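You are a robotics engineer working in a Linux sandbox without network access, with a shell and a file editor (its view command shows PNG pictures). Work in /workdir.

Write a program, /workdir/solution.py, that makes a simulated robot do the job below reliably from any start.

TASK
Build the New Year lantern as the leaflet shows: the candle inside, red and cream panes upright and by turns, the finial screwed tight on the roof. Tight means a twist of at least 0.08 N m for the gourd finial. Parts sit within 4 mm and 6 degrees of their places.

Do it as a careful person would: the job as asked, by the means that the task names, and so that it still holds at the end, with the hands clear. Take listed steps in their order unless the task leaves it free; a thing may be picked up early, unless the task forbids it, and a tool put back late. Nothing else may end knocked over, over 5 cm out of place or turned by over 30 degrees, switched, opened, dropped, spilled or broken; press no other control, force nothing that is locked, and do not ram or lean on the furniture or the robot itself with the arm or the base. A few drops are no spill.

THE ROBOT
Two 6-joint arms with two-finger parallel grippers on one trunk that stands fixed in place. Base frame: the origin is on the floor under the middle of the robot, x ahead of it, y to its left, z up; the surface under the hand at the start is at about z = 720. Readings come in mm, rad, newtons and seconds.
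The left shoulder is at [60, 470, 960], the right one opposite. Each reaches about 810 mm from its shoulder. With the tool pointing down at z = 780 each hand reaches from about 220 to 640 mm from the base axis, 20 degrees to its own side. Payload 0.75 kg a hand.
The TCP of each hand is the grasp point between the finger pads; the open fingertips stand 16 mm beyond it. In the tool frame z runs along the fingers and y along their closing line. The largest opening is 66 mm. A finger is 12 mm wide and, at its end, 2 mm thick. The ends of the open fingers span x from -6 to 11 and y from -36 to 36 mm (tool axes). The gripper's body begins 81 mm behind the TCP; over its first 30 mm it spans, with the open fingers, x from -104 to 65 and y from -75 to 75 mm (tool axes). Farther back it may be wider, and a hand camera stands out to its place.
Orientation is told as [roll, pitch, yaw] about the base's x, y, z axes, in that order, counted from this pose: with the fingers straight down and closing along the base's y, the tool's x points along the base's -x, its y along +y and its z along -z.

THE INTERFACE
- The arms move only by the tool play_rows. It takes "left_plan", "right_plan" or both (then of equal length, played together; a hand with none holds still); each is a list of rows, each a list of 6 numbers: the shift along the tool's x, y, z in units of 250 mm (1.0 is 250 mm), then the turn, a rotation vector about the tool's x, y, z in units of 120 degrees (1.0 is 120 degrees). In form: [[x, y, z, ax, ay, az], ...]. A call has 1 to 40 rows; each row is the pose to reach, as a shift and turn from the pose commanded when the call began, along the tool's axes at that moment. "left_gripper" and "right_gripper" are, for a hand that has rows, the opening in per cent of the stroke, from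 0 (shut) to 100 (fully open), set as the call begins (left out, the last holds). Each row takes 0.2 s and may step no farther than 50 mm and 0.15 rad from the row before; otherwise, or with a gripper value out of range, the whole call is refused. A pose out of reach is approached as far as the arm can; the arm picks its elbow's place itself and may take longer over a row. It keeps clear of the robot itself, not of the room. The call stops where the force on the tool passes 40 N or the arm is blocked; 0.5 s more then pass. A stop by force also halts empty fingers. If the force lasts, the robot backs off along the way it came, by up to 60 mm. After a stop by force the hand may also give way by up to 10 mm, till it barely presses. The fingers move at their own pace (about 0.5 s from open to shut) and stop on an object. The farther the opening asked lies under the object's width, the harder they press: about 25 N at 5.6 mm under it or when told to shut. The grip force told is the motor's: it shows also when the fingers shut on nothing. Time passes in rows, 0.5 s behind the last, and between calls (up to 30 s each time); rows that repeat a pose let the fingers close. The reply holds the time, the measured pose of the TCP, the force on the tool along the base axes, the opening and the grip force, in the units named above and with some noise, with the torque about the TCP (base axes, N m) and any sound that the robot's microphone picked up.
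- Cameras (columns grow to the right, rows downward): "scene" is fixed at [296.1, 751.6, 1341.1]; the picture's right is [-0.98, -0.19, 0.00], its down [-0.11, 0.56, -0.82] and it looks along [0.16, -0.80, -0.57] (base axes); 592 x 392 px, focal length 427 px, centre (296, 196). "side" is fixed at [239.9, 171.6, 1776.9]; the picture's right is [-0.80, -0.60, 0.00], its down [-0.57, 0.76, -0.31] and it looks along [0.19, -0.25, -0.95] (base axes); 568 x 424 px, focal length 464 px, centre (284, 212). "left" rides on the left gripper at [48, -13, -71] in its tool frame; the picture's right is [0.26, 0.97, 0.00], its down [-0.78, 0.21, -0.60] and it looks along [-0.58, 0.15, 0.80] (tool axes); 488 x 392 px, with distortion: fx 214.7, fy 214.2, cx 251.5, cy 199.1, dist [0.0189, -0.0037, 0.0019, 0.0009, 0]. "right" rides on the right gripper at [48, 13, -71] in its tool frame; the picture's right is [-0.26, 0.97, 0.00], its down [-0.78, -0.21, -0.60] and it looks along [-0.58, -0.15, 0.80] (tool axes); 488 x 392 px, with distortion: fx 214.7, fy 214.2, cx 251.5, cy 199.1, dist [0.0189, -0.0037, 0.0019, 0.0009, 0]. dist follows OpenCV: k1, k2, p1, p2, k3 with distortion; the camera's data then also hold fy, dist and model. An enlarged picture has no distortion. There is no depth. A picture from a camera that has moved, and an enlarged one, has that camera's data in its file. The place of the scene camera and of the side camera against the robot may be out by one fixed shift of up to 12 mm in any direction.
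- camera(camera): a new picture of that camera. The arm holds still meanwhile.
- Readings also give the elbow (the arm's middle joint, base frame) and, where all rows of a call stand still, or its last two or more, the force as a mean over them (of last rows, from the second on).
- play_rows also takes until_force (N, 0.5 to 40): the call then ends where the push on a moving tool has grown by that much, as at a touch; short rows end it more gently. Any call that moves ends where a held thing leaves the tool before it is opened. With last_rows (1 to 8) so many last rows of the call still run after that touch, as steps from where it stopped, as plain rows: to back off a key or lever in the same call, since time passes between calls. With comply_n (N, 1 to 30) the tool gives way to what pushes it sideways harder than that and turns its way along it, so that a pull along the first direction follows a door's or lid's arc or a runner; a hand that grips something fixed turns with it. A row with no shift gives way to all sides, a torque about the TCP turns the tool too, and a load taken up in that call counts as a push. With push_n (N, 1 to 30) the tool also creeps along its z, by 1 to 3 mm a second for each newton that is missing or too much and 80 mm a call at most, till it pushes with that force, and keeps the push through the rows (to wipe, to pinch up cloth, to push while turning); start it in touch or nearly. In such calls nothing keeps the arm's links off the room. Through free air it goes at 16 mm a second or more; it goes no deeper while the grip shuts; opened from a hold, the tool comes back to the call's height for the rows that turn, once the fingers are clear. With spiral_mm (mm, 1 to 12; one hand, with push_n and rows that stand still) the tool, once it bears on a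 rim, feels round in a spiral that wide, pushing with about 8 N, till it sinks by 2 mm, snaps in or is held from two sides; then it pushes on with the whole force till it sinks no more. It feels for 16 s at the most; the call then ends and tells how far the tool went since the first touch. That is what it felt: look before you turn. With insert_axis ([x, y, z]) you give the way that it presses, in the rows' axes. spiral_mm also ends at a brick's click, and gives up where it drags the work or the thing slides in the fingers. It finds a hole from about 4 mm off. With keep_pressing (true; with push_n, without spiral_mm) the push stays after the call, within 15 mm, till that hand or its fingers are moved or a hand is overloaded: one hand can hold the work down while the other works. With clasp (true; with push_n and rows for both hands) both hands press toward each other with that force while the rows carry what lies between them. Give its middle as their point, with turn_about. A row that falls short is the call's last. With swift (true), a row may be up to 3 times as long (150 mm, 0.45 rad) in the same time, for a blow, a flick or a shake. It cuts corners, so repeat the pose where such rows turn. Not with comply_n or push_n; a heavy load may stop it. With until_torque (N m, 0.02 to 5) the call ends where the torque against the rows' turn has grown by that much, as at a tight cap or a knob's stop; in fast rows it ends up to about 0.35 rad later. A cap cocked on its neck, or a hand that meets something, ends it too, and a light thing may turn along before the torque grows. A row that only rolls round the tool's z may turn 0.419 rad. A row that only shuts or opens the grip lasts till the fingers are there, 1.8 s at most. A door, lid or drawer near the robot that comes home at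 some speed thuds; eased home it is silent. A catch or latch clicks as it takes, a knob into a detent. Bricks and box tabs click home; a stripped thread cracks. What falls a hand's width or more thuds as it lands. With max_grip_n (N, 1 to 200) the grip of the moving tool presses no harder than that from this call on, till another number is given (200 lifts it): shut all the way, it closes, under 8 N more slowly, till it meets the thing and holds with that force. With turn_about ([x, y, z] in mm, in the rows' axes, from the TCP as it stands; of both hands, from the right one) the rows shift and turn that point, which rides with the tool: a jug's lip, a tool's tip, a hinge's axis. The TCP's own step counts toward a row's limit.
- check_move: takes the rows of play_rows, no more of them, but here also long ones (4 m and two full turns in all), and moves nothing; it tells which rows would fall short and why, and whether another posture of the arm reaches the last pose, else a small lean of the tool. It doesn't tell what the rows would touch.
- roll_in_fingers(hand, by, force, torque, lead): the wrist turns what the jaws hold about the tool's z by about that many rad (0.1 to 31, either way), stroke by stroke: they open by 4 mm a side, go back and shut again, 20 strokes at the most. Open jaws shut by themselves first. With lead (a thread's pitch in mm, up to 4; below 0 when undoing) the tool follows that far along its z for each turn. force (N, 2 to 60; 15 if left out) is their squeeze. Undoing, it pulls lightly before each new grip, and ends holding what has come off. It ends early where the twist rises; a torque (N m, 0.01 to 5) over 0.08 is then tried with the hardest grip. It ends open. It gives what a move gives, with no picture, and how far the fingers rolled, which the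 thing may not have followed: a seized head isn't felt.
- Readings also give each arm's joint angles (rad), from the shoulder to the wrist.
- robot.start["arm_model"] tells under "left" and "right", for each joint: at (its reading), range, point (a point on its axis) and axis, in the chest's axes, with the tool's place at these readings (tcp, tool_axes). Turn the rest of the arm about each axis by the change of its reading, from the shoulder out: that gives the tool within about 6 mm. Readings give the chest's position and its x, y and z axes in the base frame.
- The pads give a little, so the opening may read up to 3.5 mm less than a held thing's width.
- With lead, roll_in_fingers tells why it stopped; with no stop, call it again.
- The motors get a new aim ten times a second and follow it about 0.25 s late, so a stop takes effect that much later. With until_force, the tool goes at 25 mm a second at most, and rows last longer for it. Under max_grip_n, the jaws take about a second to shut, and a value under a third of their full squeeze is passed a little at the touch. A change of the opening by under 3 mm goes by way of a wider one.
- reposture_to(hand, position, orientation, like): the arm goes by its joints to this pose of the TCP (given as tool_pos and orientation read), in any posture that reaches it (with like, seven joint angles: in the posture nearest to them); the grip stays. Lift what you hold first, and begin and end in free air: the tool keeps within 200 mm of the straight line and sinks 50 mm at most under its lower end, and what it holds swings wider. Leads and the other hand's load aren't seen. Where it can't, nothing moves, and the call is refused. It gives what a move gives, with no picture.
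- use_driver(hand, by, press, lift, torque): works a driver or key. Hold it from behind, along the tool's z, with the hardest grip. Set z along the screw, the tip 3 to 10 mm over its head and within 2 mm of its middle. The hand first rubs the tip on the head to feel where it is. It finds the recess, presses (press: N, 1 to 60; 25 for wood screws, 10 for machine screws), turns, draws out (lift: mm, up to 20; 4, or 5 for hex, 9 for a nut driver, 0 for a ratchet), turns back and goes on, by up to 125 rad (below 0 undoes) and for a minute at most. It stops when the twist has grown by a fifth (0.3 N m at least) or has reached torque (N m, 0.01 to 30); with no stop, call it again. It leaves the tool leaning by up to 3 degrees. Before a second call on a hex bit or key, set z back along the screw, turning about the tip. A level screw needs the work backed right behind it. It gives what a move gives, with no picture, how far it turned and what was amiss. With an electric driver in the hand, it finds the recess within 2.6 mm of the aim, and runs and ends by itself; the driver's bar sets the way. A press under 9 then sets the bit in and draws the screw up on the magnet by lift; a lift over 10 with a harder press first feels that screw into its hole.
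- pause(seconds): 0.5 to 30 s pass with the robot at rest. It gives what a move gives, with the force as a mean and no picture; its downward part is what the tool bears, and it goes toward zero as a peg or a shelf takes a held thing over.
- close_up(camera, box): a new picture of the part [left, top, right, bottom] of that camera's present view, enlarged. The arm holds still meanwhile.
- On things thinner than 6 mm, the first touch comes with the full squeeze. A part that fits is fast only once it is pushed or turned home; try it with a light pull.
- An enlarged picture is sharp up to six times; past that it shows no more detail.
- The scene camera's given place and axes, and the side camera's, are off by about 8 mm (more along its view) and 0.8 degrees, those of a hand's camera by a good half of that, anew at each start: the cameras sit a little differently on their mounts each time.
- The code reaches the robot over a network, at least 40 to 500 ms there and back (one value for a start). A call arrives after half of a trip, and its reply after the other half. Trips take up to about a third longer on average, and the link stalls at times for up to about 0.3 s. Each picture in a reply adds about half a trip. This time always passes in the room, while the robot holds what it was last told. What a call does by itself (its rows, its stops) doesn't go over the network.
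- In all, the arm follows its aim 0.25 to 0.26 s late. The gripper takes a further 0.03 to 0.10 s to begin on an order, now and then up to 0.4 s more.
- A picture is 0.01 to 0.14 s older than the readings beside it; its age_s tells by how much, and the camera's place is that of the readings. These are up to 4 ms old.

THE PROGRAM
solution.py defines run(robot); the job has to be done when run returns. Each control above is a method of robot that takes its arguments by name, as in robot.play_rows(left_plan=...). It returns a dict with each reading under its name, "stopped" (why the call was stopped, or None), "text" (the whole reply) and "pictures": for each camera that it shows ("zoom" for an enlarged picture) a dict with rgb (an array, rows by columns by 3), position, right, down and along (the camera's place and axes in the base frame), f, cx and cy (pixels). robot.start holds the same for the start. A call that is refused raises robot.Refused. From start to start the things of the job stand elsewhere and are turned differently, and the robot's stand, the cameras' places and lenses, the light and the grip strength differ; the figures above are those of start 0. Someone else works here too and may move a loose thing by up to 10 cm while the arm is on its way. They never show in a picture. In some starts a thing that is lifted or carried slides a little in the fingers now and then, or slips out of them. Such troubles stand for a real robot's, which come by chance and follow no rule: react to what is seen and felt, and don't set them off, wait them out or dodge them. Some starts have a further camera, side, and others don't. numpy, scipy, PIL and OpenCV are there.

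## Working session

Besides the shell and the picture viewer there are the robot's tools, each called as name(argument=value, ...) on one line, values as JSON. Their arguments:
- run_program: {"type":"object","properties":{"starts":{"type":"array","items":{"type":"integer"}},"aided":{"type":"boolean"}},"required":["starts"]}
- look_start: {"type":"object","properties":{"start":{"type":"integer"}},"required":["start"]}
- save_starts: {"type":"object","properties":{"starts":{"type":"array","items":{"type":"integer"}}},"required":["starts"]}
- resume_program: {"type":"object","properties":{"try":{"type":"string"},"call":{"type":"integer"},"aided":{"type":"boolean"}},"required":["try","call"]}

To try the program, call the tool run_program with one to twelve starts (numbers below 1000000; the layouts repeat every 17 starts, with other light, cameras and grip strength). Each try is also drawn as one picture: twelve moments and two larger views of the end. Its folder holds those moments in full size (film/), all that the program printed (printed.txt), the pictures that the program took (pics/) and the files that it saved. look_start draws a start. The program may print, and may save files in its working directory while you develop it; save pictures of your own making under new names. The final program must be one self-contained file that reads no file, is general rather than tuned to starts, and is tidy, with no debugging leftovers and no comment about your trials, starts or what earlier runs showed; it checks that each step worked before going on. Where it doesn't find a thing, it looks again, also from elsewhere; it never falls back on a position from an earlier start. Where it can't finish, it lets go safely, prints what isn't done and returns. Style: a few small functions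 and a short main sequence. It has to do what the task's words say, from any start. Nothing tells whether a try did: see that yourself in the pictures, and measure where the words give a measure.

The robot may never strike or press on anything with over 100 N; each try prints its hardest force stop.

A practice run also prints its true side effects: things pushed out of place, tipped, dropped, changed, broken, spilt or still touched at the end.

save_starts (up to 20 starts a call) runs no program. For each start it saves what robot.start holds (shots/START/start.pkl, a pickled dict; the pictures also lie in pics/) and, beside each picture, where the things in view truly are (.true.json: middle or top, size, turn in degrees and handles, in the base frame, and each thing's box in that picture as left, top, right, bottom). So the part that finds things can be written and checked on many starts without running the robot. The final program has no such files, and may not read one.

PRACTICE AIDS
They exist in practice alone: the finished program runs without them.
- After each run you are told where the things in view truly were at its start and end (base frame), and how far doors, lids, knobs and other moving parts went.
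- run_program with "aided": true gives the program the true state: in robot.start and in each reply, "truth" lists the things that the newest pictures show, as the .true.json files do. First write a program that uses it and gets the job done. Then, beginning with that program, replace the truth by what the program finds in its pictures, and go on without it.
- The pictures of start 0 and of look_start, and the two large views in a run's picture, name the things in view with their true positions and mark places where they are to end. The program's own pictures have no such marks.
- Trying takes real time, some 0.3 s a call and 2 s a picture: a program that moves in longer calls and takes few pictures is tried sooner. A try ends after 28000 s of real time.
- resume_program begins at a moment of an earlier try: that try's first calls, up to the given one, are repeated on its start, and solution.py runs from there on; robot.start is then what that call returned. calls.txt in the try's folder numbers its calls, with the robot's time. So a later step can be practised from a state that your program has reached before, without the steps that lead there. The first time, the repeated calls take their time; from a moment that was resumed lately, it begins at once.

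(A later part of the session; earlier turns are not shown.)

View /workdir/tmp/a.png

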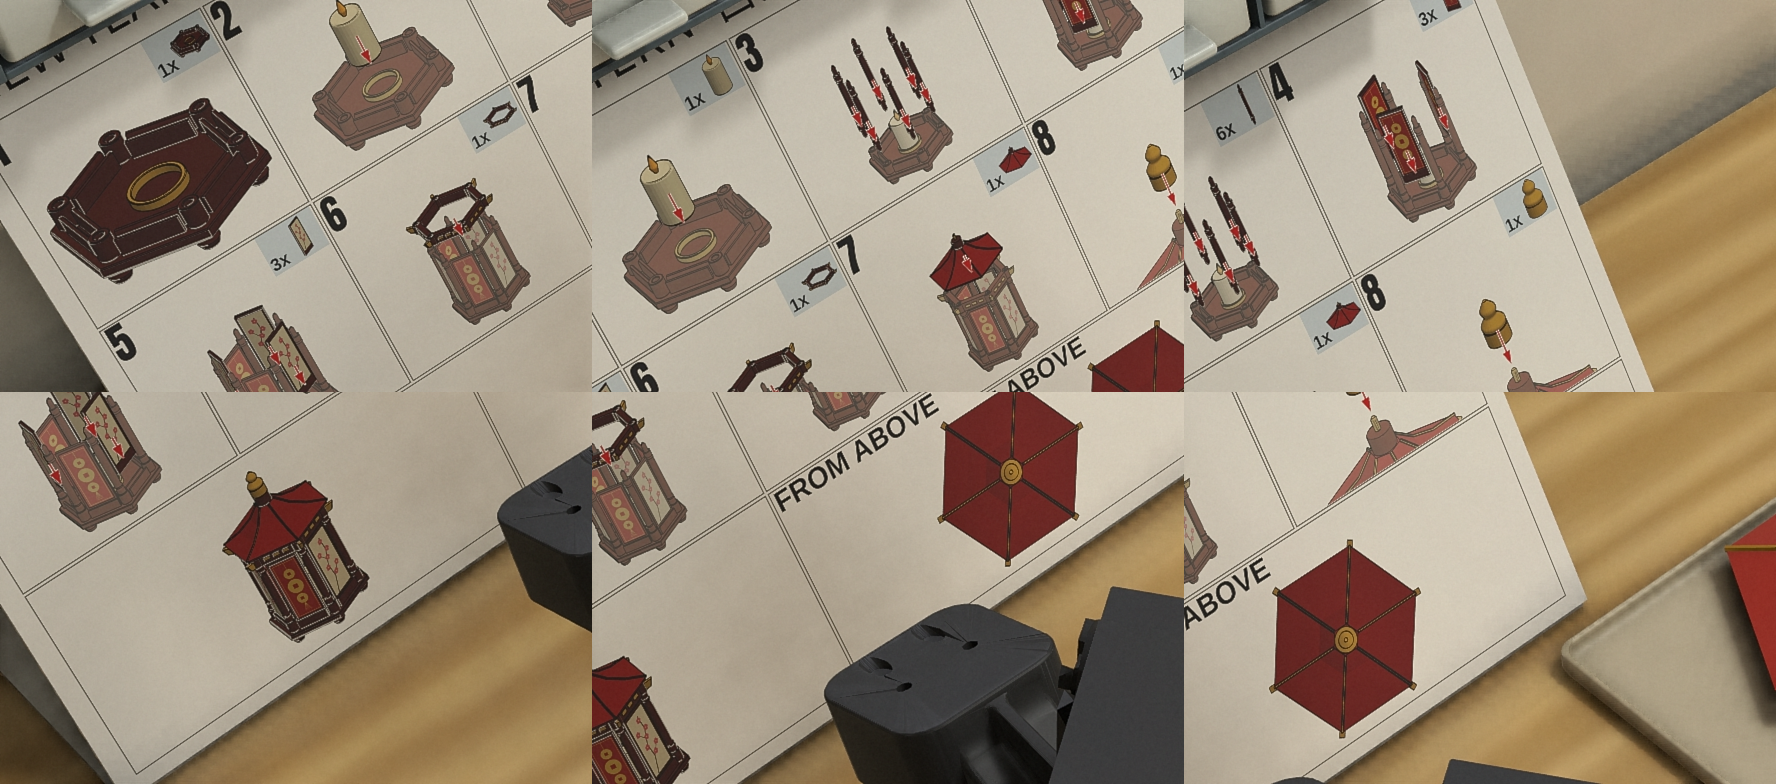

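View /workdir/tmp/b.png

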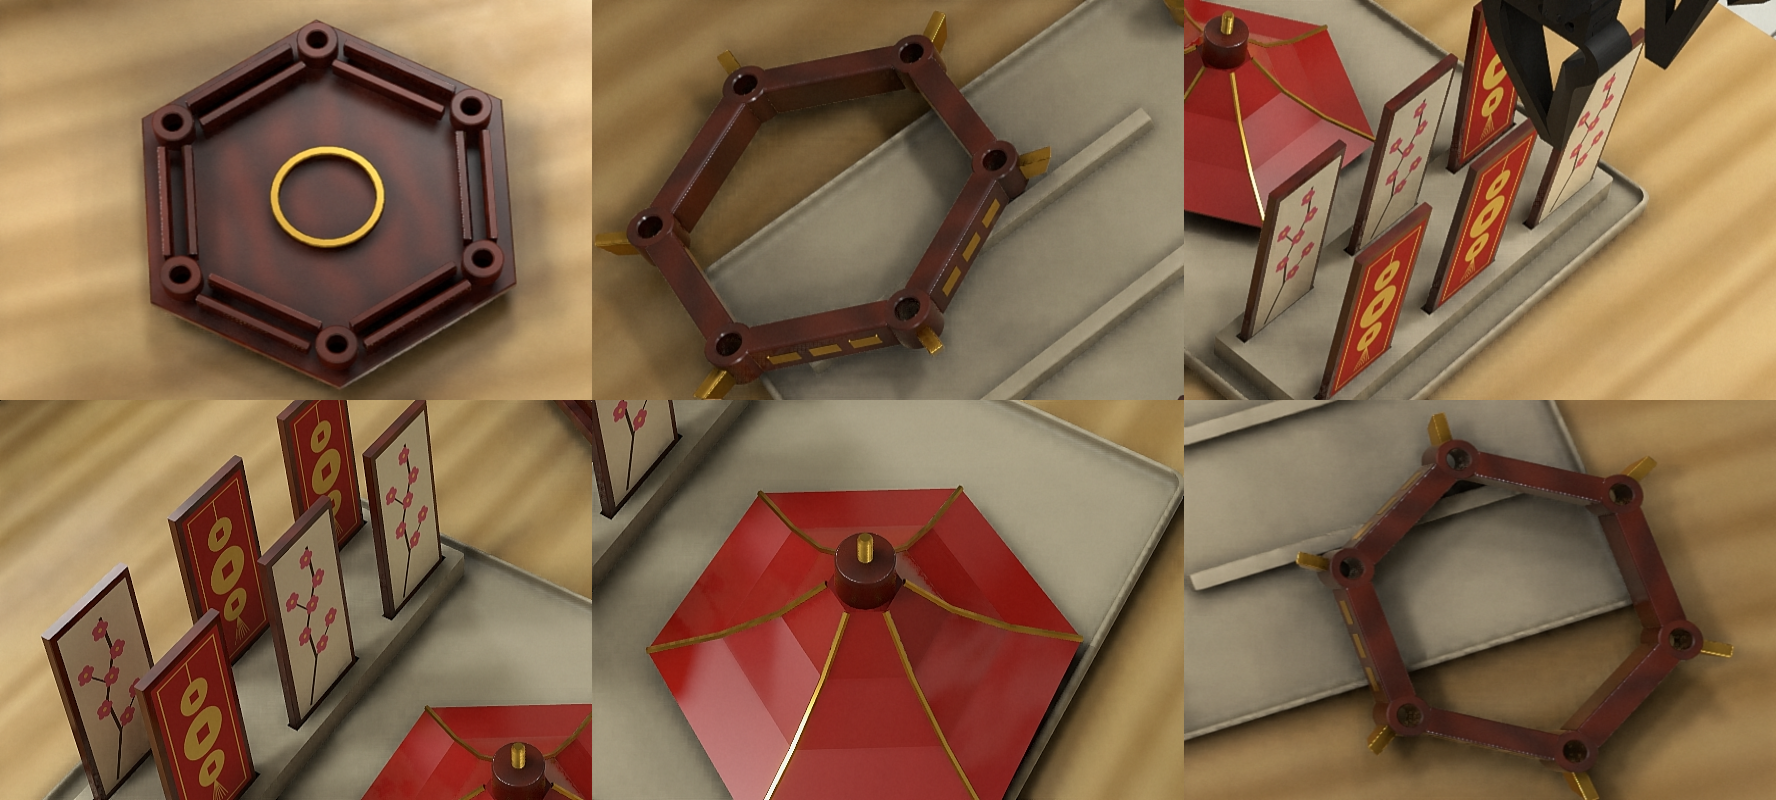

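```bash
cd /workdir; mkdir -p dev; cat > dev/lib0.py <<'E'
import numpy as np, cv2, pickle
from scipy.spatial.transform import Rotation as Rot
np.set_printoptions(precision=2,suppress=True,linewidth=200)
R0=np.diag([-1.,1,-1])
def ori(r=0,p=0,y=0): return Rot.from_euler('xyz',[r,p,y]).as_matrix()@R0
def rv(R): return Rot.from_matrix(R).as_rotvec()
def ex(v): return Rot.from_rotvec(v).as_matrix()
class Arm:
    def __init__(s,robot,side):
        s.robot,s.side=robot,side; s.take(robot.start); s.cp,s.cR=s.p.copy(),s.R.copy()
    def take(s,r):
        s.r=r; s.p=np.array(r[s.side+'_tool_pos']); s.R=ori(*r[s.side+'_orientation']); s.q=np.array(r[s.side+'_joint angles'])
        s.F=np.array(r[s.side+'_ft_force']); s.w=r[s.side+'_grip_width']
    def go(s,p,R=None,step=40,hold=0,grip=None,**kw):
        p=np.asarray(p,float); R=s.cR if R is None else R
        d=s.cR.T@(p-s.cp); w=rv(s.cR.T@R)
        n=int(max(1,np.ceil(np.linalg.norm(d)/step),np.ceil(np.linalg.norm(w)/0.13)))
        rows=[list(d*i/n/250)+list(w*i/n/np.radians(120)) for i in range(1,n+1)]
        rows+=[rows[-1]]*hold
        a={s.side+'_plan':[[float(x) for x in r] for r in rows]}
        if grip is not None: a[s.side+'_gripper']=grip
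        r=s.robot.play_rows(**a,**kw); s.take(r); s.cp,s.cR=p,R
        return r
    def show(s,t=''):
        print(t,'t',s.r['clock'],'cmd',s.cp,'err',s.p-s.cp,'rot',np.degrees(rv(s.R@s.cR.T)),'F',s.F,'w',s.w,s.r['stopped'] or '')
def proj(p,X):
    d=np.asarray(X,float)-p['position']
    z=d@p['along']
    return np.stack([p['cx']+p['f']*(d@p['right'])/z,p['cy']+p['f']*(d@p['down'])/z],-1),z
LOG=[]
def shot(robot,cam,box=None,tag=''):
    r=robot.camera(camera=cam) if box is None else robot.close_up(camera=cam,box=[float(b) for b in box])
    p=r['pictures']['zoom' if box is not None else cam]
    LOG.append(dict(tag=tag,cam=cam,box=box,pic=p,r={k:v for k,v in r.items() if k!='pictures'}))
    return p
def zoom_at(robot,cam,wide,X,size,tag=''):
    (u,v),z=proj(wide,X); h,w=wide['rgb'].shape[:2]
    k=float(np.clip(w/(size*wide['f']/z),1,6))
    bw,bh=w/k/2,h/k/2
    u=np.clip(u,bw,w-bw); v=np.clip(v,bh,h-bh)
    return shot(robot,cam,[u-bw,v-bh,u+bw,v+bh],tag)
def dump(): pickle.dump(LOG,open('log.pkl','wb'))
E
cat dev/lib0.py > solution.py; cat >> solution.py <<'E'
import time
def run(robot):
    L=Arm(robot,'left'); R=Arm(robot,'right')
    B=np.array([535,0,745.])
    R.go([330,-350,1030],ori()); R.show()
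    for p,o in [([480,0,900],ori()),([500,0,850],ori()),([500,0,850],ori(0,0,-0.8)),([520,30,850],ori(0,0,-1.5)),([460,0,820],ori(0,-0.4,0)),([535,0,830],ori(0,0.3,0))]:
        t=time.time()
        L.go(p,o); L.show('go'); L.go(p,o); L.show('again')
        t1=time.time()
        w=shot(robot,'left',tag='w'); zoom_at(robot,'left',w,B,230,'z'); print('real',t1-t,time.time()-t1)
    print(LOG[-1]['r']['text'])
    L.go([480,0,900],ori())
    for ax in range(3):
        for k in [1,1,1,1,1,1,-1,-1,-1,-1,-1,-1,-1,-1]:
            d=np.zeros(3); d[ax]=k
            L.go(L.cp+d); L.show('small')
    dump()
E
```

```text
(no output)
```

run_program(starts=[2], aided=true)

```text
start 2: the program ran to its end; ended at 78 s after 68 calls; force stops 0; side effects: none; picture: runs/004_start2/film.png
truly, at the start (base frame, mm): lantern base middle [535.0, 0.0, 739.0], turned -90.0 degrees; lantern post middle [450.0, 415.0, 798.0], turned -90.0 degrees; lantern post middle [450.0, 375.0, 798.0], turned -90.0 degrees; lantern post middle [450.0, 335.0, 798.0], turned -90.0 degrees; lantern post middle [450.0, 295.0, 798.0], turned -90.0 degrees; lantern post middle [450.0, 255.0, 798.0], turned -90.0 degrees; lantern post middle [450.0, 215.0, 798.0], turned -90.0 degrees; lantern crown middle [605.0, 345.0, 742.0], turned -90.0 degrees; battery candle middle [520.0, 220.0, 761.0], turned -90.0 degrees; red lantern pane middle [442.0, -233.0, 787.0], turned -90.0 degrees; cream lantern pane middle [442.0, -397.0, 787.0], turned -90.0 degrees; red lantern pane middle [442.0, -315.0, 787.0], turned -90.0 degrees; cream lantern pane middle [495.0, -233.0, 787.0], turned -90.0 degrees; red lantern pane middle [495.0, -397.0, 787.0], turned -90.0 degrees;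 cream lantern pane middle [495.0, -315.0, 787.0], turned -90.0 degrees; lantern roof middle [626.0, -337.0, 765.0], turned -87.0 degrees
truly, at the end (base frame, mm): lantern base middle [535.0, 0.0, 739.0], turned -90.0 degrees; lantern post middle [450.0, 415.0, 798.0], turned -90.0 degrees; lantern post middle [450.0, 375.0, 798.0], turned -90.0 degrees; lantern post middle [450.0, 335.0, 798.0], turned -90.0 degrees; lantern post middle [450.0, 295.0, 798.0], turned -90.0 degrees; lantern post middle [450.0, 255.0, 798.0], turned -90.0 degrees; lantern post middle [450.0, 215.0, 798.0], turned -90.0 degrees; lantern crown middle [605.0, 345.0, 742.0], turned -90.0 degrees; battery candle middle [520.0, 220.0, 761.0], turned -90.0 degrees; red lantern pane middle [442.0, -233.0, 787.0], turned -90.0 degrees; cream lantern pane middle [442.0, -397.0, 787.0], turned -90.0 degrees; red lantern pane middle [442.0, -315.0, 787.0], turned -90.0 degrees; cream lantern pane middle [495.0, -233.0, 787.0], turned -90.0 degrees; red lantern pane middle [495.0, -397.0, 787.0], turned -90.0 degrees; cream lantern pane middle [495.0, -315.0, 787.0], turned -90.0 degrees; lantern roof middle [626.0, -337.0, 765.0], turned -87.0 degrees
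   6. 900.] err [-44.7  14.3 -38.3] rot [ 3.68 -4.96 39.07] F [ 19.5 -25.5  -0.1] w 66.1 
small t 53.2 cmd [478.   5. 900.] err [-44.1  14.5 -35.3] rot [ 3.41 -5.05 39.17] F [-5.   7.2 -5.3] w 66.1 
small t 54.4 cmd [478.   4. 900.] err [-44.2  15.5 -34.7] rot [ 3.41 -5.05 39.17] F [-5.2  5.5 -5.5] w 66.1 
small t 55.5 cmd [478.   3. 900.] err [-42.2  13.9 -24.5] rot [ 2.48 -5.38 39.3 ] F [-11.7  15.   -3.4] w 66.1 
small t 56.9 cmd [478.   2. 900.] err [-40.3  12.5 -15.2] rot [ 1.7  -5.6  39.43] F [-13.3  17.   -1.7] w 66.1 
small t 58.1 cmd [478.   1. 900.] err [-39.6  12.2 -15.3] rot [ 1.59 -5.64 39.42] F [-8.6 13.2 -0.4] w 66.1 
small t 59.2 cmd [478.   0. 900.] err [-39.3  12.4 -15.6] rot [ 1.59 -5.64 39.37] F [-7.5  9.8  0.7] w 66.1 
small t 60.4 cmd [478.  -1. 900.] err [-39.1  14.  -17.1] rot [ 1.7  -5.6  39.37] F [ 1.6 -2.5  2.8] w 66.1 
small t 61.5 cmd [478.  -2. 900.] err [-39.   14.4 -15.8] rot [ 1.57 -5.58 39.42] F [-5.   8.6  1.7] w 66.1 
small t 62.8 cmd [478.  -2. 901.] err [-39.1  14.3 -16.7] rot [ 1.57 -5.58 39.42] F [-4.7  6.3  1.5] w 66.1 
small t 63.9 cmd [478.  -2. 902.] err [-39.2  14.4 -15.7] rot [ 1.46 -5.62 39.42] F [-2.3  3.4  3. ] w 66.1 
small t 65.0 cmd [478.  -2. 903.] err [-39.5  14.4 -15.5] rot [ 1.44 -5.57 39.48] F [-2.4  2.6  1.7] w 66.1 
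small t 66.1 cmd [478.  -2. 904.] err [-39.5  14.3 -16.4] rot [ 1.48 -5.68 39.42] F [-2.1  3.   2.6] w 66.1 
small t 67.3 cmd [478.  -2. 905.] err [-39.5  14.3 -17.4] rot [ 1.48 -5.68 39.42] F [ 0.4 -0.3  1.9] w 66.1 
small t 68.5 cmd [478.  -2. 906.] err [-39.6  14.4 -18.7] rot [ 1.59 -5.64 39.42] F [ 0.  -0.2 -0.1] w 66.1 
small t 69.6 cmd [478.  -2. 905.] err [-40.3  15.3 -20.2] rot [ 1.95 -5.45 39.39] F [ 0.9 -0.4  0.8] w 66.1 
small t 70.7 cmd [478.  -2. 904.] err [-40.4  15.3 -19.5] rot [ 1.95 -5.45 39.39] F [-0.4  0.1  1.8] w 66.1 
small t 71.8 cmd [478.  -2. 903.] err [-40.2  15.  -18.6] rot [ 1.95 -5.45 39.39] F [0.  0.5 1.8] w 66.1 
small t 72.9 cmd [478.  -2. 902.] err [-40.6  16.  -28.3] rot [ 2.84 -5.19 39.2 ] F [ 1.6 -2.6 -2.3] w 66.1 
small t 74.1 cmd [478.  -2. 901.] err [-40.8  16.4 -32.4] rot [ 3.24 -5.11 39.11] F [ 2.3 -3.9 -3.2] w 66.1 
small t 75.1 cmd [478.  -2. 900.] err [-41.5  17.6 -38.9] rot [ 3.78 -4.92 38.96] F [  8.7 -12.5  -2.3] w 66.1 
small t 76.2 cmd [478.  -2. 899.] err [-41.5  17.4 -39.4] rot [ 3.78 -4.92 38.96] F [ 11.7 -15.5  -2.5] w 66.1 
small t 77.3 cmd [478.  -2. 898.] err [-42.2  18.2 -39.8] rot [ 3.78 -4.92 38.96] F [ 15.  -17.8  -2. ] w 66.1
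```

```bash
cd /workdir; head -62 runs/004_start2/printed.txt | cut -c1-170
```

```text
 t 2.0 cmd [ 330. -350. 1030.] err [ 0.9  3.5 -4.1] rot [0.17 0.52 0.11] F [11.1  5.3  1.9] w 66.1 
go t 4.1 cmd [480.   0. 900.] err [-37.3  30.6  26.3] rot [-0.11  0.    0.  ] F [-5.2  5.8  0.3] w 66.1 
again t 5.2 cmd [480.   0. 900.] err [-37.1  30.5  26.5] rot [-0.11  0.    0.  ] F [-3.9  3.4  1.1] w 66.1 
real 3.7477712631225586 3.5128819942474365
go t 7.7 cmd [500.   0. 850.] err [-38.2  33.8  27.1] rot [ 0.17  0.4  -0.12] F [-2.5  2.5  3.8] w 66.1 
again t 8.8 cmd [500.   0. 850.] err [-37.8  33.5  26.7] rot [ 0.23  0.29 -0.12] F [-2.9  2.1  2.5] w 66.1 
real 2.401611089706421 2.5175137519836426
go t 11.2 cmd [500.   0. 850.] err [-38.   33.9  10.9] rot [ 1.07  0.58 39.3 ] F [ 3.7 -2.8 -2.4] w 66.1 
again t 12.5 cmd [500.   0. 850.] err [-38.1  34.   10.6] rot [ 1.17  0.53 39.35] F [ 2.8 -2.5 -2.6] w 66.1 
real 3.433867931365967 2.644012451171875
go t 15.8 cmd [520.  30. 850.] err [-60.9  38.6   7.3] rot [ 1.72  0.89 39.65] F [ 19.3 -20.4  -0.9] w 66.1 
again t 16.9 cmd [520.  30. 850.] err [-60.9  38.8   7.4] rot [ 1.77  0.78 39.42] F [ 17.2 -19.7  -0.3] w 66.1 
real 3.535693883895874 3.2398147583007812
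go t 21.4 cmd [460.   0. 820.] err [-25.8   5.2  27.8] rot [-0.39 -0.02 38.86] F [-8.1 13.3  0.9] w 66.1 
again t 22.6 cmd [460.   0. 820.] err [-25.9   5.1  27.3] rot [-0.5  -0.05 39.22] F [-6.8 12.9  1.2] w 66.1 
real 3.704925775527954 3.308971881866455
go t 25.6 cmd [535.   0. 830.] err [-63.9  35.8  22.7] rot [  4.42 -12.94  39.04] F [-7.1  7.5  0.6] w 66.1 
again t 26.7 cmd [535.   0. 830.] err [-63.9  35.7  22.8] rot [  4.31 -12.98  39.06] F [-6.3  7.1  1.2] w 66.1 
real 3.6281814575195312 2.7737061977386475
1.79 times; it has an f, cx and cy of its own
small t 30.6 cmd [481.   0. 900.] err [-41.6  17.5 -35.8] rot [ 3.58 -4.68 39.13] F [-1.2  1.4 -4.9] w 66.1 
small t 31.7 cmd [482.   0. 900.] err [-42.7  17.5 -35.7] rot [ 3.58 -4.68 39.13] F [ 6.5 -8.  -3.2] w 66.1 
small t 32.8 cmd [483.   0. 900.] err [-42.9  16.2 -28.8] rot [ 2.83 -4.82 39.21] F [-2.8  3.5 -2.5] w 66.1 
small t 33.9 cmd [484.   0. 900.] err [-43.2  16.7 -26.3] rot [ 2.62 -4.9  39.31] F [-2.2  3.2 -1.4] w 66.1 
small t 35.0 cmd [485.   0. 900.] err [-43.1  17.4 -24.8] rot [ 2.51 -4.94 39.31] F [-2.1  2.1 -2.6] w 66.1 
small t 36.2 cmd [486.   0. 900.] err [-43.6  17.7 -25.1] rot [ 2.62 -4.9  39.31] F [ 2.8 -4.9  0. ] w 66.1 
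small t 37.4 cmd [485.   0. 900.] err [-42.   17.3 -22. ] rot [ 2.24 -5.03 39.41] F [-2.   4.6 -1.3] w 66.1 
small t 38.4 cmd [484.   0. 900.] err [-40.9  17.2 -21.8] rot [ 2.24 -5.03 39.41] F [-2.5  3.6  0. ] w 66.1 
small t 39.5 cmd [483.   0. 900.] err [-39.9  15.9 -15.5] rot [ 1.58 -5.27 39.38] F [-4.   5.9  1.7] w 66.1 
small t 40.7 cmd [482.   0. 900.] err [-39.4  15.8 -15.2] rot [ 1.63 -5.25 39.38] F [-3.1  4.8  2.3] w 66.1 
small t 41.8 cmd [481.   0. 900.] err [-39.4  14.6 -15.3] rot [ 1.57 -5.27 39.26] F [-2.4  3.9  0.9] w 66.1 
small t 42.9 cmd [480.   0. 900.] err [-38.5  14.5 -15.2] rot [ 1.65 -5.49 39.26] F [-0.7  1.9  2.2] w 66.1 
small t 44.0 cmd [479.   0. 900.] err [-38.5  13.7 -15.2] rot [ 1.65 -5.49 39.26] F [0.5 1.  2.3] w 66.1 
small t 45.2 cmd [478.   0. 900.] err [-38.8  13.  -16.1] rot [ 1.76 -5.45 39.26] F [ 0.8 -0.8  2.5] w 66.1 
small t 46.5 cmd [478.   1. 900.] err [-41.5  15.1 -36.9] rot [ 3.79 -4.92 39.08] F [ 10.6 -13.1  -3.4] w 66.1 
small t 47.7 cmd [478.   2. 900.] err [-41.6  14.2 -37. ] rot [ 3.79 -4.92 39.08] F [ 12.  -14.8  -2.2] w 66.1 
small t 48.8 cmd [478.   3. 900.] err [-42.7  14.6 -36.9] rot [ 3.79 -4.92 39.08] F [ 16.6 -21.6  -1.4] w 66.1 
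small t 49.9 cmd [478.   4. 900.] err [-43.1  14.3 -37.4] rot [ 3.79 -4.92 39.08] F [ 16.6 -22.9   0.5] w 66.1 
small t 51.0 cmd [478.   5. 900.] err [-43.8  14.  -37.5] rot [ 3.68 -4.96 39.07] F [ 17.6 -23.8   0. ] w 66.1 
small t 52.1 cmd [478.   6. 900.] err [-44.7  14.3 -38.3] rot [ 3.68 -4.96 39.07] F [ 19.5 -25.5  -0.1] w 66.1 
small t 53.2 cmd [478.   5. 900.] err [-44.1  14.5 -35.3] rot [ 3.41 -5.05 39.17] F [-5.   7.2 -5.3] w 66.1 
small t 54.4 cmd [478.   4. 900.] err [-44.2  15.5 -34.7] rot [ 3.41 -5.05 39.17] F [-5.2  5.5 -5.5] w 66.1 
small t 55.5 cmd [478.   3. 900.] err [-42.2  13.9 -24.5] rot [ 2.48 -5.38 39.3 ] F [-11.7  15.   -3.4] w 66.1 
small t 56.9 cmd [478.   2. 900.] err [-40.3  12.5 -15.2] rot [ 1.7  -5.6  39.43] F [-13.3  17.   -1.7] w 66.1 
small t 58.1 cmd [478.   1. 900.] err [-39.6  12.2 -15.3] rot [ 1.59 -5.64 39.42] F [-8.6 13.2 -0.4] w 66.1 
small t 59.2 cmd [478.   0. 900.] err [-39.3  12.4 -15.6] rot [ 1.59 -5.64 39.37] F [-7.5  9.8  0.7] w 66.1 
small t 60.4 cmd [478.  -1. 900.] err [-39.1  14.  -17.1] rot [ 1.7  -5.6  39.37] F [ 1.6 -2.5  2.8] w 66.1 
small t 61.5 cmd [478.  -2. 900.] err [-39.   14.4 -15.8] rot [ 1.57 -5.58 39.42] F [-5.   8.6  1.7] w 66.1 
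small t 62.8 cmd [478.  -2. 901.] err [-39.1  14.3 -16.7] rot [ 1.57 -5.58 39.42] F [-4.7  6.3  1.5] w 66.1 
small t 63.9 cmd [478.  -2. 902.] err [-39.2  14.4 -15.7] rot [ 1.46 -5.62 39.42] F [-2.3  3.4  3. ] w 66.1 
small t 65.0 cmd [478.  -2. 903.] err [-39.5  14.4 -15.5] rot [ 1.44 -5.57 39.48] F [-2.4  2.6  1.7] w 66.1 
small t 66.1 cmd [478.  -2. 904.] err [-39.5  14.3 -16.4] rot [ 1.48 -5.68 39.42] F [-2.1  3.   2.6] w 66.1 
small t 67.3 cmd [478.  -2. 905.] err [-39.5  14.3 -17.4] rot [ 1.48 -5.68 39.42] F [ 0.4 -0.3  1.9] w 66.1 
small t 68.5 cmd [478.  -2. 906.] err [-39.6  14.4 -18.7] rot [ 1.59 -5.64 39.42] F [ 0.  -0.2 -0.1] w 66.1 
small t 69.6 cmd [478.  -2. 905.] err [-40.3  15.3 -20.2] rot [ 1.95 -5.45 39.39] F [ 0.9 -0.4  0.8] w 66.1 
small t 70.7 cmd [478.  -2. 904.] err [-40.4  15.3 -19.5] rot [ 1.95 -5.45 39.39] F [-0.4  0.1  1.8] w 66.1 
small t 71.8 cmd [478.  -2. 903.] err [-40.2  15.  -18.6] rot [ 1.95 -5.45 39.39] F [0.  0.5 1.8] w 66.1 
small t 72.9 cmd [478.  -2. 902.] err [-40.6  16.  -28.3] rot [ 2.84 -5.19 39.2 ] F [ 1.6 -2.6 -2.3] w 66.1 
small t 74.1 cmd [478.  -2. 901.] err [-40.8  16.4 -32.4] rot [ 3.24 -5.11 39.11] F [ 2.3 -3.9 -3.2] w 66.1 
small t 75.1 cmd [478.  -2. 900.] err [-41.5  17.6 -38.9] rot [ 3.78 -4.92 38.96] F [  8.7 -12.5  -2.3] w 66.1 
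small t 76.2 cmd [478.  -2. 899.] err [-41.5  17.4 -39.4] rot [ 3.78 -4.92 38.96] F [ 11.7 -15.5  -2.5] w 66.1 
small t 77.3 cmd [478.  -2. 898.] err [-42.2  18.2 -39.8] rot [ 3.78 -4.92 38.96] F [ 15.  -17.8  -2. ] w 66.1 
```

```bash
cd /workdir; python3 - <<'E'
import cv2,numpy as np,pickle
L=pickle.load(open('runs/004_start2/log.pkl','rb'))
g=lambda l:l['pic']['rgb'][:,:,::-1]
cv2.imwrite('tmp/a.png',np.vstack([np.hstack([g(L[i]) for i in (0,2,4,8)]),np.hstack([g(L[i]) for i in (1,3,5,9)])]))
print(L[0]['r'].keys(), L[0]['r']['text'], L[1]['r']['text'])
print({k:v for k,v in L[1]['pic'].items() if k!='rgb'},L[1]['box'])
st=pickle.load(open('shots/14/start.pkl','rb'))
def back(p,u,v,z):
    d=p['along']+p['right']*(u-p['cx'])/p['f']+p['down']*(v-p['cy'])/p['f']
    return p['position']+d*(z-p['position'][2])/d[2]
# top-down rectified views
outs=[]
for s,c in [(14,'side'),(13,'side')]:
    p=pickle.load(open(f'shots/{s}/start.pkl','rb'))['pictures'][c]
    ys,xs=np.meshgrid(np.arange(650,-650,-1.5),np.arange(950,100,-1.5))
    d=np.stack([xs,ys,720+0*xs],-1)-p['position']; z=d@p['along']
    u=p['cx']+p['f']*(d@p['right'])/z-.5; v=p['cy']+p['f']*(d@p['down'])/z-.5
    im=cv2.remap(p['rgb'][:,:,::-1].copy(),u.astype('f'),v.astype('f'),cv2.INTER_CUBIC)
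    for x in range(200,950,100):
        r=int((950-x)/1.5); cv2.line(im,(0,r),(30,r),(0,255,0)); cv2.putText(im,str(x),(32,r+4),0,.4,(0,255,0))
    for y in range(-600,650,100):
        r=int((650-y)/1.5); cv2.line(im,(r,0),(r,20),(0,255,0)); cv2.putText(im,str(y),(r-10,32),0,.4,(0,255,0))
    outs.append(im)
cv2.imwrite('tmp/b.png',np.hstack(outs))
E
```

```text
dict_keys(['stopped', 'text', 'taken', 'truth']) taken 2.77 times; it has an f, cx and cy of its own
{'position': array([395. ,  18.4, 997.1]), 'right': array([-0.2567,  0.9665, -0.003 ]), 'down': array([0.7747, 0.2076, 0.5973]), 'along': array([ 0.5778,  0.151 , -0.802 ]), 'f': 594.0, 'cx': 355.5, 'cy': 293.1, 'age_s': 0.036} [np.float64(122.81470148909747), np.float64(93.16509547259834), np.float64(298.98919933059324), np.float64(234.68231505019332)]
```

View /workdir/tmp/a.png

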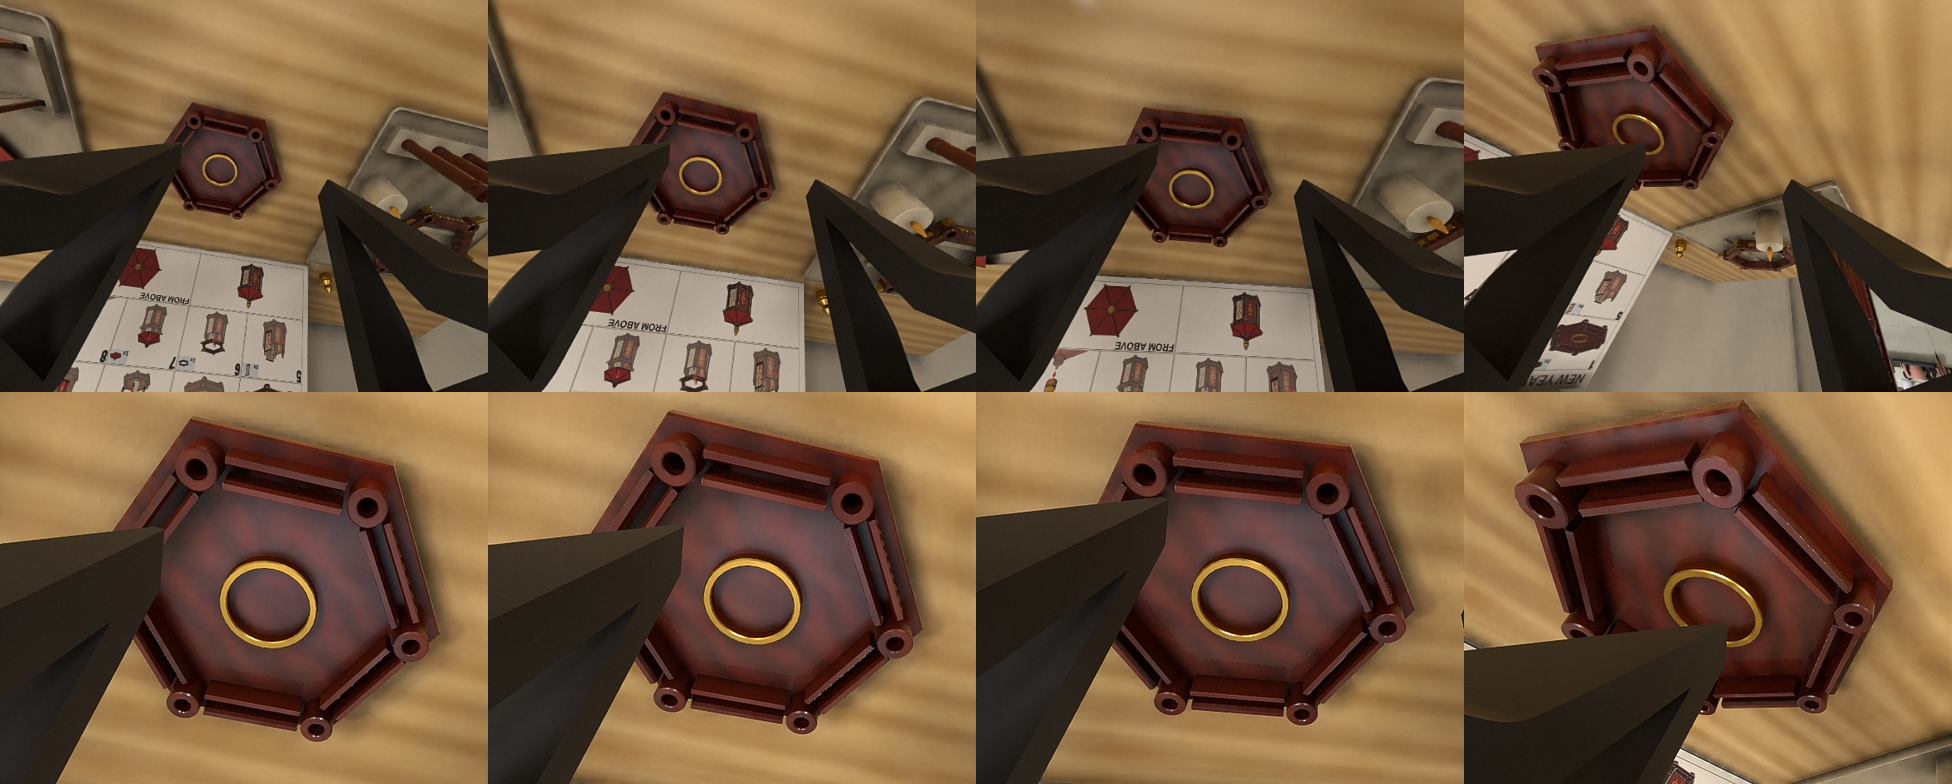

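View /workdir/tmp/b.png

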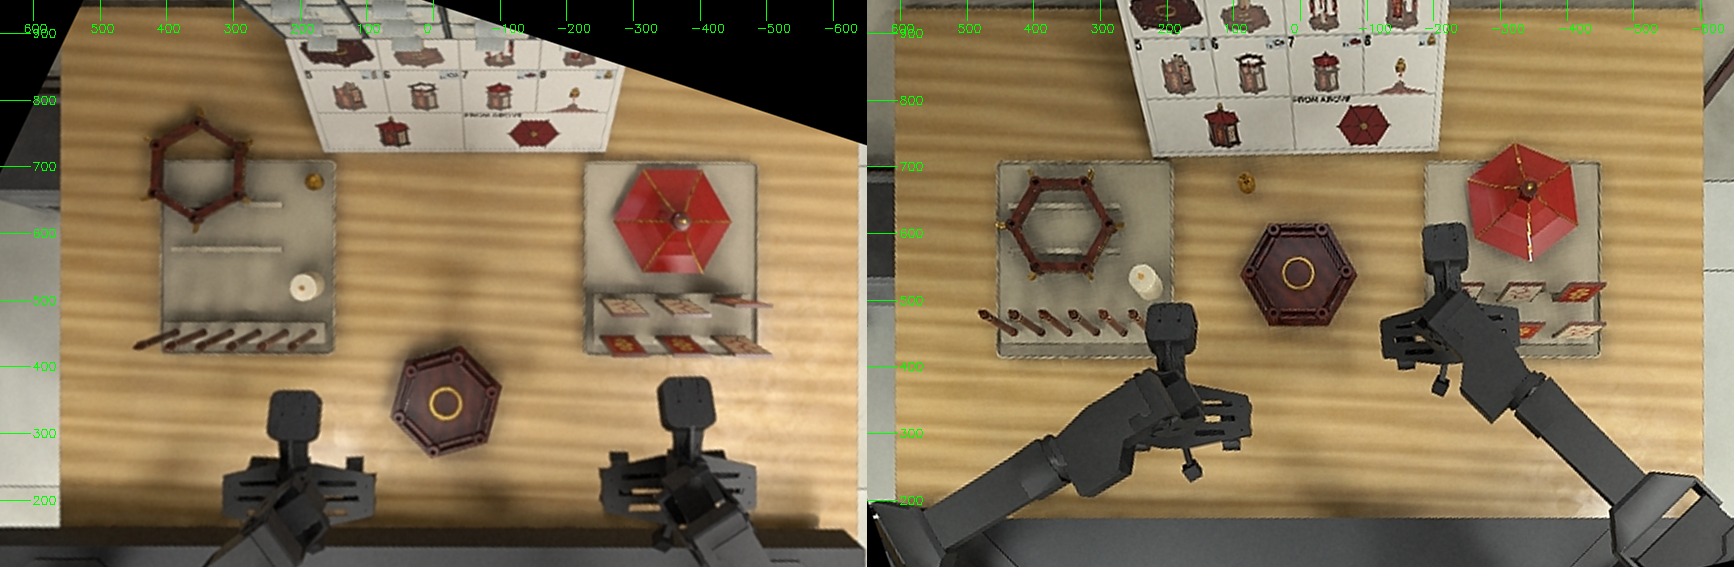

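```bash
cd /workdir; cat > dev/lib0.py <<'E'
import numpy as np, cv2, pickle, time
from scipy.spatial.transform import Rotation as Rot
np.set_printoptions(precision=2,suppress=True,linewidth=200)
R0=np.diag([-1.,1,-1])
def ori(r=0,p=0,y=0): return Rot.from_euler('xyz',[r,p,y]).as_matrix()@R0
def rv(R): return Rot.from_matrix(R).as_rotvec()
def ex(v): return Rot.from_rotvec(v).as_matrix()
JN=[0,1,3,4,5,6]
class Kin:
    def __init__(s,start,side):
        m=start['arm_model'][side]
        s.at=np.array(m['at'])[JN]; s.pt=np.array(m['point'])[JN]+[0,0,960]; s.ax=np.array(m['axis'])[JN]
        s.ax/=np.linalg.norm(s.ax,axis=1)[:,None]
        s.tcp=np.array(m['tcp'])+[0,0,960]; s.R=Rot.from_matrix(np.array(m['tool_axes']).T).as_matrix()
    def fk(s,q,jac=False):
        R=np.eye(3); t=np.zeros(3); A=[];P=[]
        for a,p,d in zip(s.ax,s.pt,q-s.at):
            A.append(R@a);P.append(R@p+t)
            E=ex(a*d); t=t+R@(p-E@p); R=R@E
        p=R@s.tcp+t
        if jac: return p,R@s.R,np.vstack([np.cross(A,p-np.array(P)).T,np.array(A).T])
        return p,R@s.R
    def ik(s,p,R,q):
        q=np.array(q,float)
        for i in range(60):
            a,B,J=s.fk(q,True); e=np.r_[p-a,rv(R@B.T)*200]; J[3:]*=200
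            if np.linalg.norm(e)<1e-4: break
            d=np.linalg.solve(J.T@J+np.eye(6)*1,J.T@e); q+=d*min(1,0.3/np.abs(d).max())
        return q,np.linalg.norm(e)
LOG=[]; MOV=[]
class Arm:
    def __init__(s,robot,side):
        s.robot,s.side=robot,side; s.take(robot.start); s.cp,s.cR=s.p.copy(),s.R.copy(); s.sh=np.array([60,470 if side=='left' else -470,960.])
    def take(s,r):
        s.r=r; s.p=np.array(r[s.side+'_tool_pos']); s.R=ori(*r[s.side+'_orientation']); s.q=np.array(r[s.side+'_joint angles'])[JN]
        s.F=np.array(r[s.side+'_ft_force']); s.w=r[s.side+'_grip_width']
    def radial(s,p,tilt=0,turn=0):
        return ori(0,-np.radians(tilt),np.arctan2(p[1]-s.sh[1],p[0]-s.sh[0])+np.radians(turn))
    def go(s,p,R=None,step=40,hold=0,grip=None,tag='',**kw):
        p=np.asarray(p,float); R=s.cR if R is None else R
        d=s.cR.T@(p-s.cp); w=rv(s.cR.T@R)
        n=int(max(1,np.ceil(np.linalg.norm(d)/step),np.ceil(np.linalg.norm(w)/0.13)))
        rows=[list(d*i/n/250)+list(w*i/n/np.radians(120)) for i in range(1,n+1)]
        rows+=[rows[-1]]*hold
        a={s.side+'_plan':[[float(x) for x in r] for r in rows]}
        if grip is not None: a[s.side+'_gripper']=grip
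        r=s.robot.play_rows(**a,**kw); s.take(r); s.cp,s.cR=p,R
        MOV.append(dict(tag=tag,side=s.side,cp=p,cR=R,p=s.p,R=s.R,q=s.q,F=s.F,w=s.w,t=r['clock'],text=r['text'],truth=r.get('truth')))
        if r['stopped']: print('STOP',r['stopped'])
        return r
    def show(s,t=''):
        print(t,'t',s.r['clock'],'cmd',s.cp,'err',s.p-s.cp,'rot',np.degrees(rv(s.R@s.cR.T)),'F',s.F,'w',s.w,s.r['stopped'] or '')
def proj(p,X):
    d=np.asarray(X,float)-p['position']
    z=d@p['along']
    return np.stack([p['cx']+p['f']*(d@p['right'])/z,p['cy']+p['f']*(d@p['down'])/z],-1),z
def shot(robot,cam,box=None,tag=''):
    r=robot.camera(camera=cam) if box is None else robot.close_up(camera=cam,box=[float(b) for b in box])
    p=r['pictures']['zoom' if box is not None else cam]
    LOG.append(dict(tag=tag,cam=cam,box=box,pic=p,mov=len(MOV)-1,truth=r.get('truth')))
    return p
def zoom_at(robot,cam,wide,X,size,tag=''):
    (u,v),z=proj(wide,X); h,w=wide['rgb'].shape[:2]
    k=float(np.clip(w/(size*wide['f']/z),1,6))
    bw,bh=w/k/2,h/k/2
    u=np.clip(u,bw,w-bw); v=np.clip(v,bh,h-bh)
    return shot(robot,cam,[u-bw,v-bh,u+bw,v+bh],tag)
def handcam(robot,arm):
    st=robot.start; p0=st['pictures'][arm.side]; R=ori(*st[arm.side+'_orientation']); t=np.array(st[arm.side+'_tool_pos'])
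    M=arm.R@R.T
    return dict(p0,position=arm.p+M@(p0['position']-t),right=M@p0['right'],down=M@p0['down'],along=M@p0['along'])
def dump(robot): pickle.dump((LOG,MOV,{k:v for k,v in robot.start.items()}),open('log.pkl','wb'))
E
cat dev/lib0.py > solution.py; cat >> solution.py <<'E'
def run(robot):
    L=Arm(robot,'left'); R=Arm(robot,'right')
    T={t['name']:t for t in robot.start['truth']}
    B=np.array(T['lantern base']['centre'])+[0,0,6]
    for A,O,sg in [(L,R,1),(R,L,-1)]:
        p=[280,-sg*330,1030]; O.go(p,O.radial(p))
        u=(B-A.sh)*[1,1,0]; u/=np.linalg.norm(u); v=np.cross([0,0,1],u)
        for a,b,z,tilt,turn in [(-70,0,900,15,0),(-70,0,900,15,0),(-60,30,860,15,0),(-60,-30,860,15,0),(-60,0,860,0,0),(-60,0,860,0,60),(-60,0,860,0,-60),(-60,0,860,0,120*sg),(-90,0,860,0,0),(-60,0,820,30,0),(-110,0,790,45,0),(0,0,870,15,0),(30,0,880,20,0),(-100,0,960,0,0)]:
            p=B+a*u+b*v; p[2]=z
            A.go(p,A.radial(p,tilt,turn),tag='pose'); A.show('go')
            zoom_at(robot,A.side,handcam(robot,A),B,260,'base')
        p=B-40*u; p[2]=880
        A.go(p,A.radial(p,15))
        for d in [u,v,np.array([0,0,1.])]:
            for k in [1.5]*6+[-1.5]*12+[1.5]*6:
                A.go(A.cp+d*k,tag='small')
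        A.go(A.cp+[0,0,60])
    dump(robot)
E
```

```text
(no output)
```

run_program(starts=[5], aided=true)

```text
start 5: the program ran to its end; ended at 241 s after 206 calls; force stops 0; side effects: none; picture: runs/005_start5/film.png
truly, at the start (base frame, mm): lantern base middle [334.0, 12.0, 739.0], turned 84.0 degrees; lantern post middle [450.0, 415.0, 798.0], turned -90.0 degrees; lantern post middle [450.0, 375.0, 798.0], turned -90.0 degrees; lantern post middle [450.0, 335.0, 798.0], turned -90.0 degrees; lantern post middle [450.0, 295.0, 798.0], turned -90.0 degrees; lantern post middle [450.0, 255.0, 798.0], turned -90.0 degrees; lantern post middle [450.0, 215.0, 798.0], turned -90.0 degrees; lantern crown middle [605.0, 345.0, 742.0], turned -90.0 degrees; battery candle middle [520.0, 220.0, 761.0], turned -90.0 degrees; red lantern pane middle [442.0, -233.0, 787.0], turned -90.0 degrees; cream lantern pane middle [442.0, -397.0, 787.0], turned -90.0 degrees; red lantern pane middle [442.0, -315.0, 787.0], turned -90.0 degrees; cream lantern pane middle [495.0, -233.0, 787.0], turned -90.0 degrees; red lantern pane middle [495.0, -397.0, 787.0], turned -90.0 degrees; cream lantern pane middle [495.0, -315.0, 787.0], turned -90.0 degrees; lantern roof middle [623.0, -354.0, 765.0], turned -85.0 degrees
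truly, at the end (base frame, mm): lantern base middle [334.0, 12.0, 739.0], turned 84.0 degrees; lantern post middle [450.0, 415.0, 798.0], turned -90.0 degrees; lantern post middle [450.0, 375.0, 798.0], turned -90.0 degrees; lantern post middle [450.0, 335.0, 798.0], turned -90.0 degrees; lantern post middle [450.0, 295.0, 798.0], turned -90.0 degrees; lantern post middle [450.0, 255.0, 798.0], turned -90.0 degrees; lantern post middle [450.0, 215.0, 798.0], turned -90.0 degrees; lantern crown middle [605.0, 345.0, 742.0], turned -90.0 degrees; battery candle middle [520.0, 220.0, 761.0], turned -90.0 degrees; red lantern pane middle [442.0, -233.0, 787.0], turned -90.0 degrees; cream lantern pane middle [442.0, -397.0, 787.0], turned -90.0 degrees; red lantern pane middle [442.0, -315.0, 787.0], turned -90.0 degrees; cream lantern pane middle [495.0, -233.0, 787.0], turned -90.0 degrees; red lantern pane middle [495.0, -397.0, 787.0], turned -90.0 degrees; cream lantern pane middle [495.0, -315.0, 787.0], turned -90.0 degrees; lantern roof middle [623.0, -354.0, 765.0], turned -85.0 degrees
-0.49] F [-4.5  8.6  2.2] w 66.0 
go t 19.7 cmd [303.2   63.49 860.  ] err [0.9  0.21 3.5 ] rot [-0.19 -0.35  0.28] F [-2.4  3.5  2.6] w 66.0 
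go t 26.1 cmd [303.2   63.49 860.  ] err [ 1.1  -0.19  3.4 ] rot [-0.15 -0.51 -0.39] F [-5.3  9.2 -0.6] w 66.0 
go t 30.9 cmd [287.79  89.23 860.  ] err [ 0.31 -0.03 -8.8 ] rot [1.   0.34 0.44] F [  8.8 -13.2  -2.7] w 66.0 
go t 33.3 cmd [303.2   63.49 820.  ] err [-0.3  -0.79 -2.3 ] rot [ 0.65  0.1  -0.34] F [ 4.8 -7.8 -1.8] w 66.0 
go t 35.5 cmd [277.53 106.4  790.  ] err [ 1.87 -3.6   4.9 ] rot [-0.52 -0.31 -0.08] F [ 1.8 -5.8  1.9] w 66.0 
go t 38.0 cmd [334.  12. 870.] err [0.  3.4 3.8] rot [-0.44 -0.4   0.13] F [-8.7 14.8 -0.5] w 66.0 
go t 39.6 cmd [349.4  -13.74 880.  ] err [-0.2   4.24  3.1 ] rot [0.4  0.12 0.13] F [-8.1 13.5  0.4] w 66.0 
go t 41.8 cmd [282.66  97.82 960.  ] err [ 3.74 -3.32 -7.1 ] rot [ 0.22 -0.14  0.21] F [  8.3 -12.6   0.5] w 66.0 
go t 126.9 cmd [299.41 -48.85 900.  ] err [ 0.39 -5.75  1.7 ] rot [-0.29  0.04 -0.54] F [ -7.4 -11.2  -0.7] w 66.0 
go t 128.5 cmd [299.41 -48.85 900.  ] err [ 1.09 -3.05  1.5 ] rot [-0.2  -0.14 -0.45] F [ -5.3 -11.3   0.2] w 66.0 
go t 130.3 cmd [278.27 -25.34 860.  ] err [ 1.73 -4.06  2.5 ] rot [-0.37 -0.13 -0.16] F [ -5.9 -12.9   0.8] w 66.0 
go t 132.1 cmd [330.43 -54.99 860.  ] err [-0.13 -0.01  1.9 ] rot [ 0.1  -0.39  0.2 ] F [-4.  -7.1  3.5] w 66.0 
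go t 134.1 cmd [304.35 -40.16 860.  ] err [ 1.45 -2.24  2.8 ] rot [ 0.21 -0.45 -0.17] F [ -7.9 -14.5  -0.4] w 66.0 
go t 137.3 cmd [304.35 -40.16 860.  ] err [ 0.75 -0.74  2.8 ] rot [-0.   -0.33 -0.29] F [-4.5 -8.  -0.3] w 66.0 
go t 142.1 cmd [304.35 -40.16 860.  ] err [0.75 0.76 2.7 ] rot [ 0.29 -0.28  0.42] F [2.6 5.1 1.5] w 66.0 
go t 145.4 cmd [304.35 -40.16 860.  ] err [1.05 0.56 2.5 ] rot [ 0.26 -0.44  0.32] F [-0.6 -1.3  0.9] w 66.0 
go t 150.2 cmd [289.52 -66.24 860.  ] err [  0.68  -0.56 -11.6 ] rot [-1.31  0.35 -0.22] F [ 5.7  9.9 -4.5] w 66.0 
go t 152.6 cmd [304.35 -40.16 820.  ] err [ 0.25 -0.24 -6.6 ] rot [-0.93  0.41 -0.16] F [ 5.3 10.3 -2.9] w 66.0 
go t 154.5 cmd [279.64 -83.63 790.  ] err [1.46 1.83 0.  ] rot [-0.41  0.14  0.04] F [ 2.9  6.3 -2.6] w 66.0 
go t 157.0 cmd [334.  12. 870.] err [-0.9 -2.7  3.4] rot [ 0.22 -0.44  0.05] F [ -9.  -15.8   0.2] w 66.0 
go t 158.6 cmd [348.83  38.08 880.  ] err [-1.53 -3.88  2.5 ] rot [-0.63  0.05  0.02] F [ -8.6 -15.7   0.6] w 66.0 
go t 160.8 cmd [284.58 -74.94 960.  ] err [  2.32   3.84 -11.6 ] rot [-0.59  0.01  0.01] F [ 8.5 15.1  0.4] w 66.0
```

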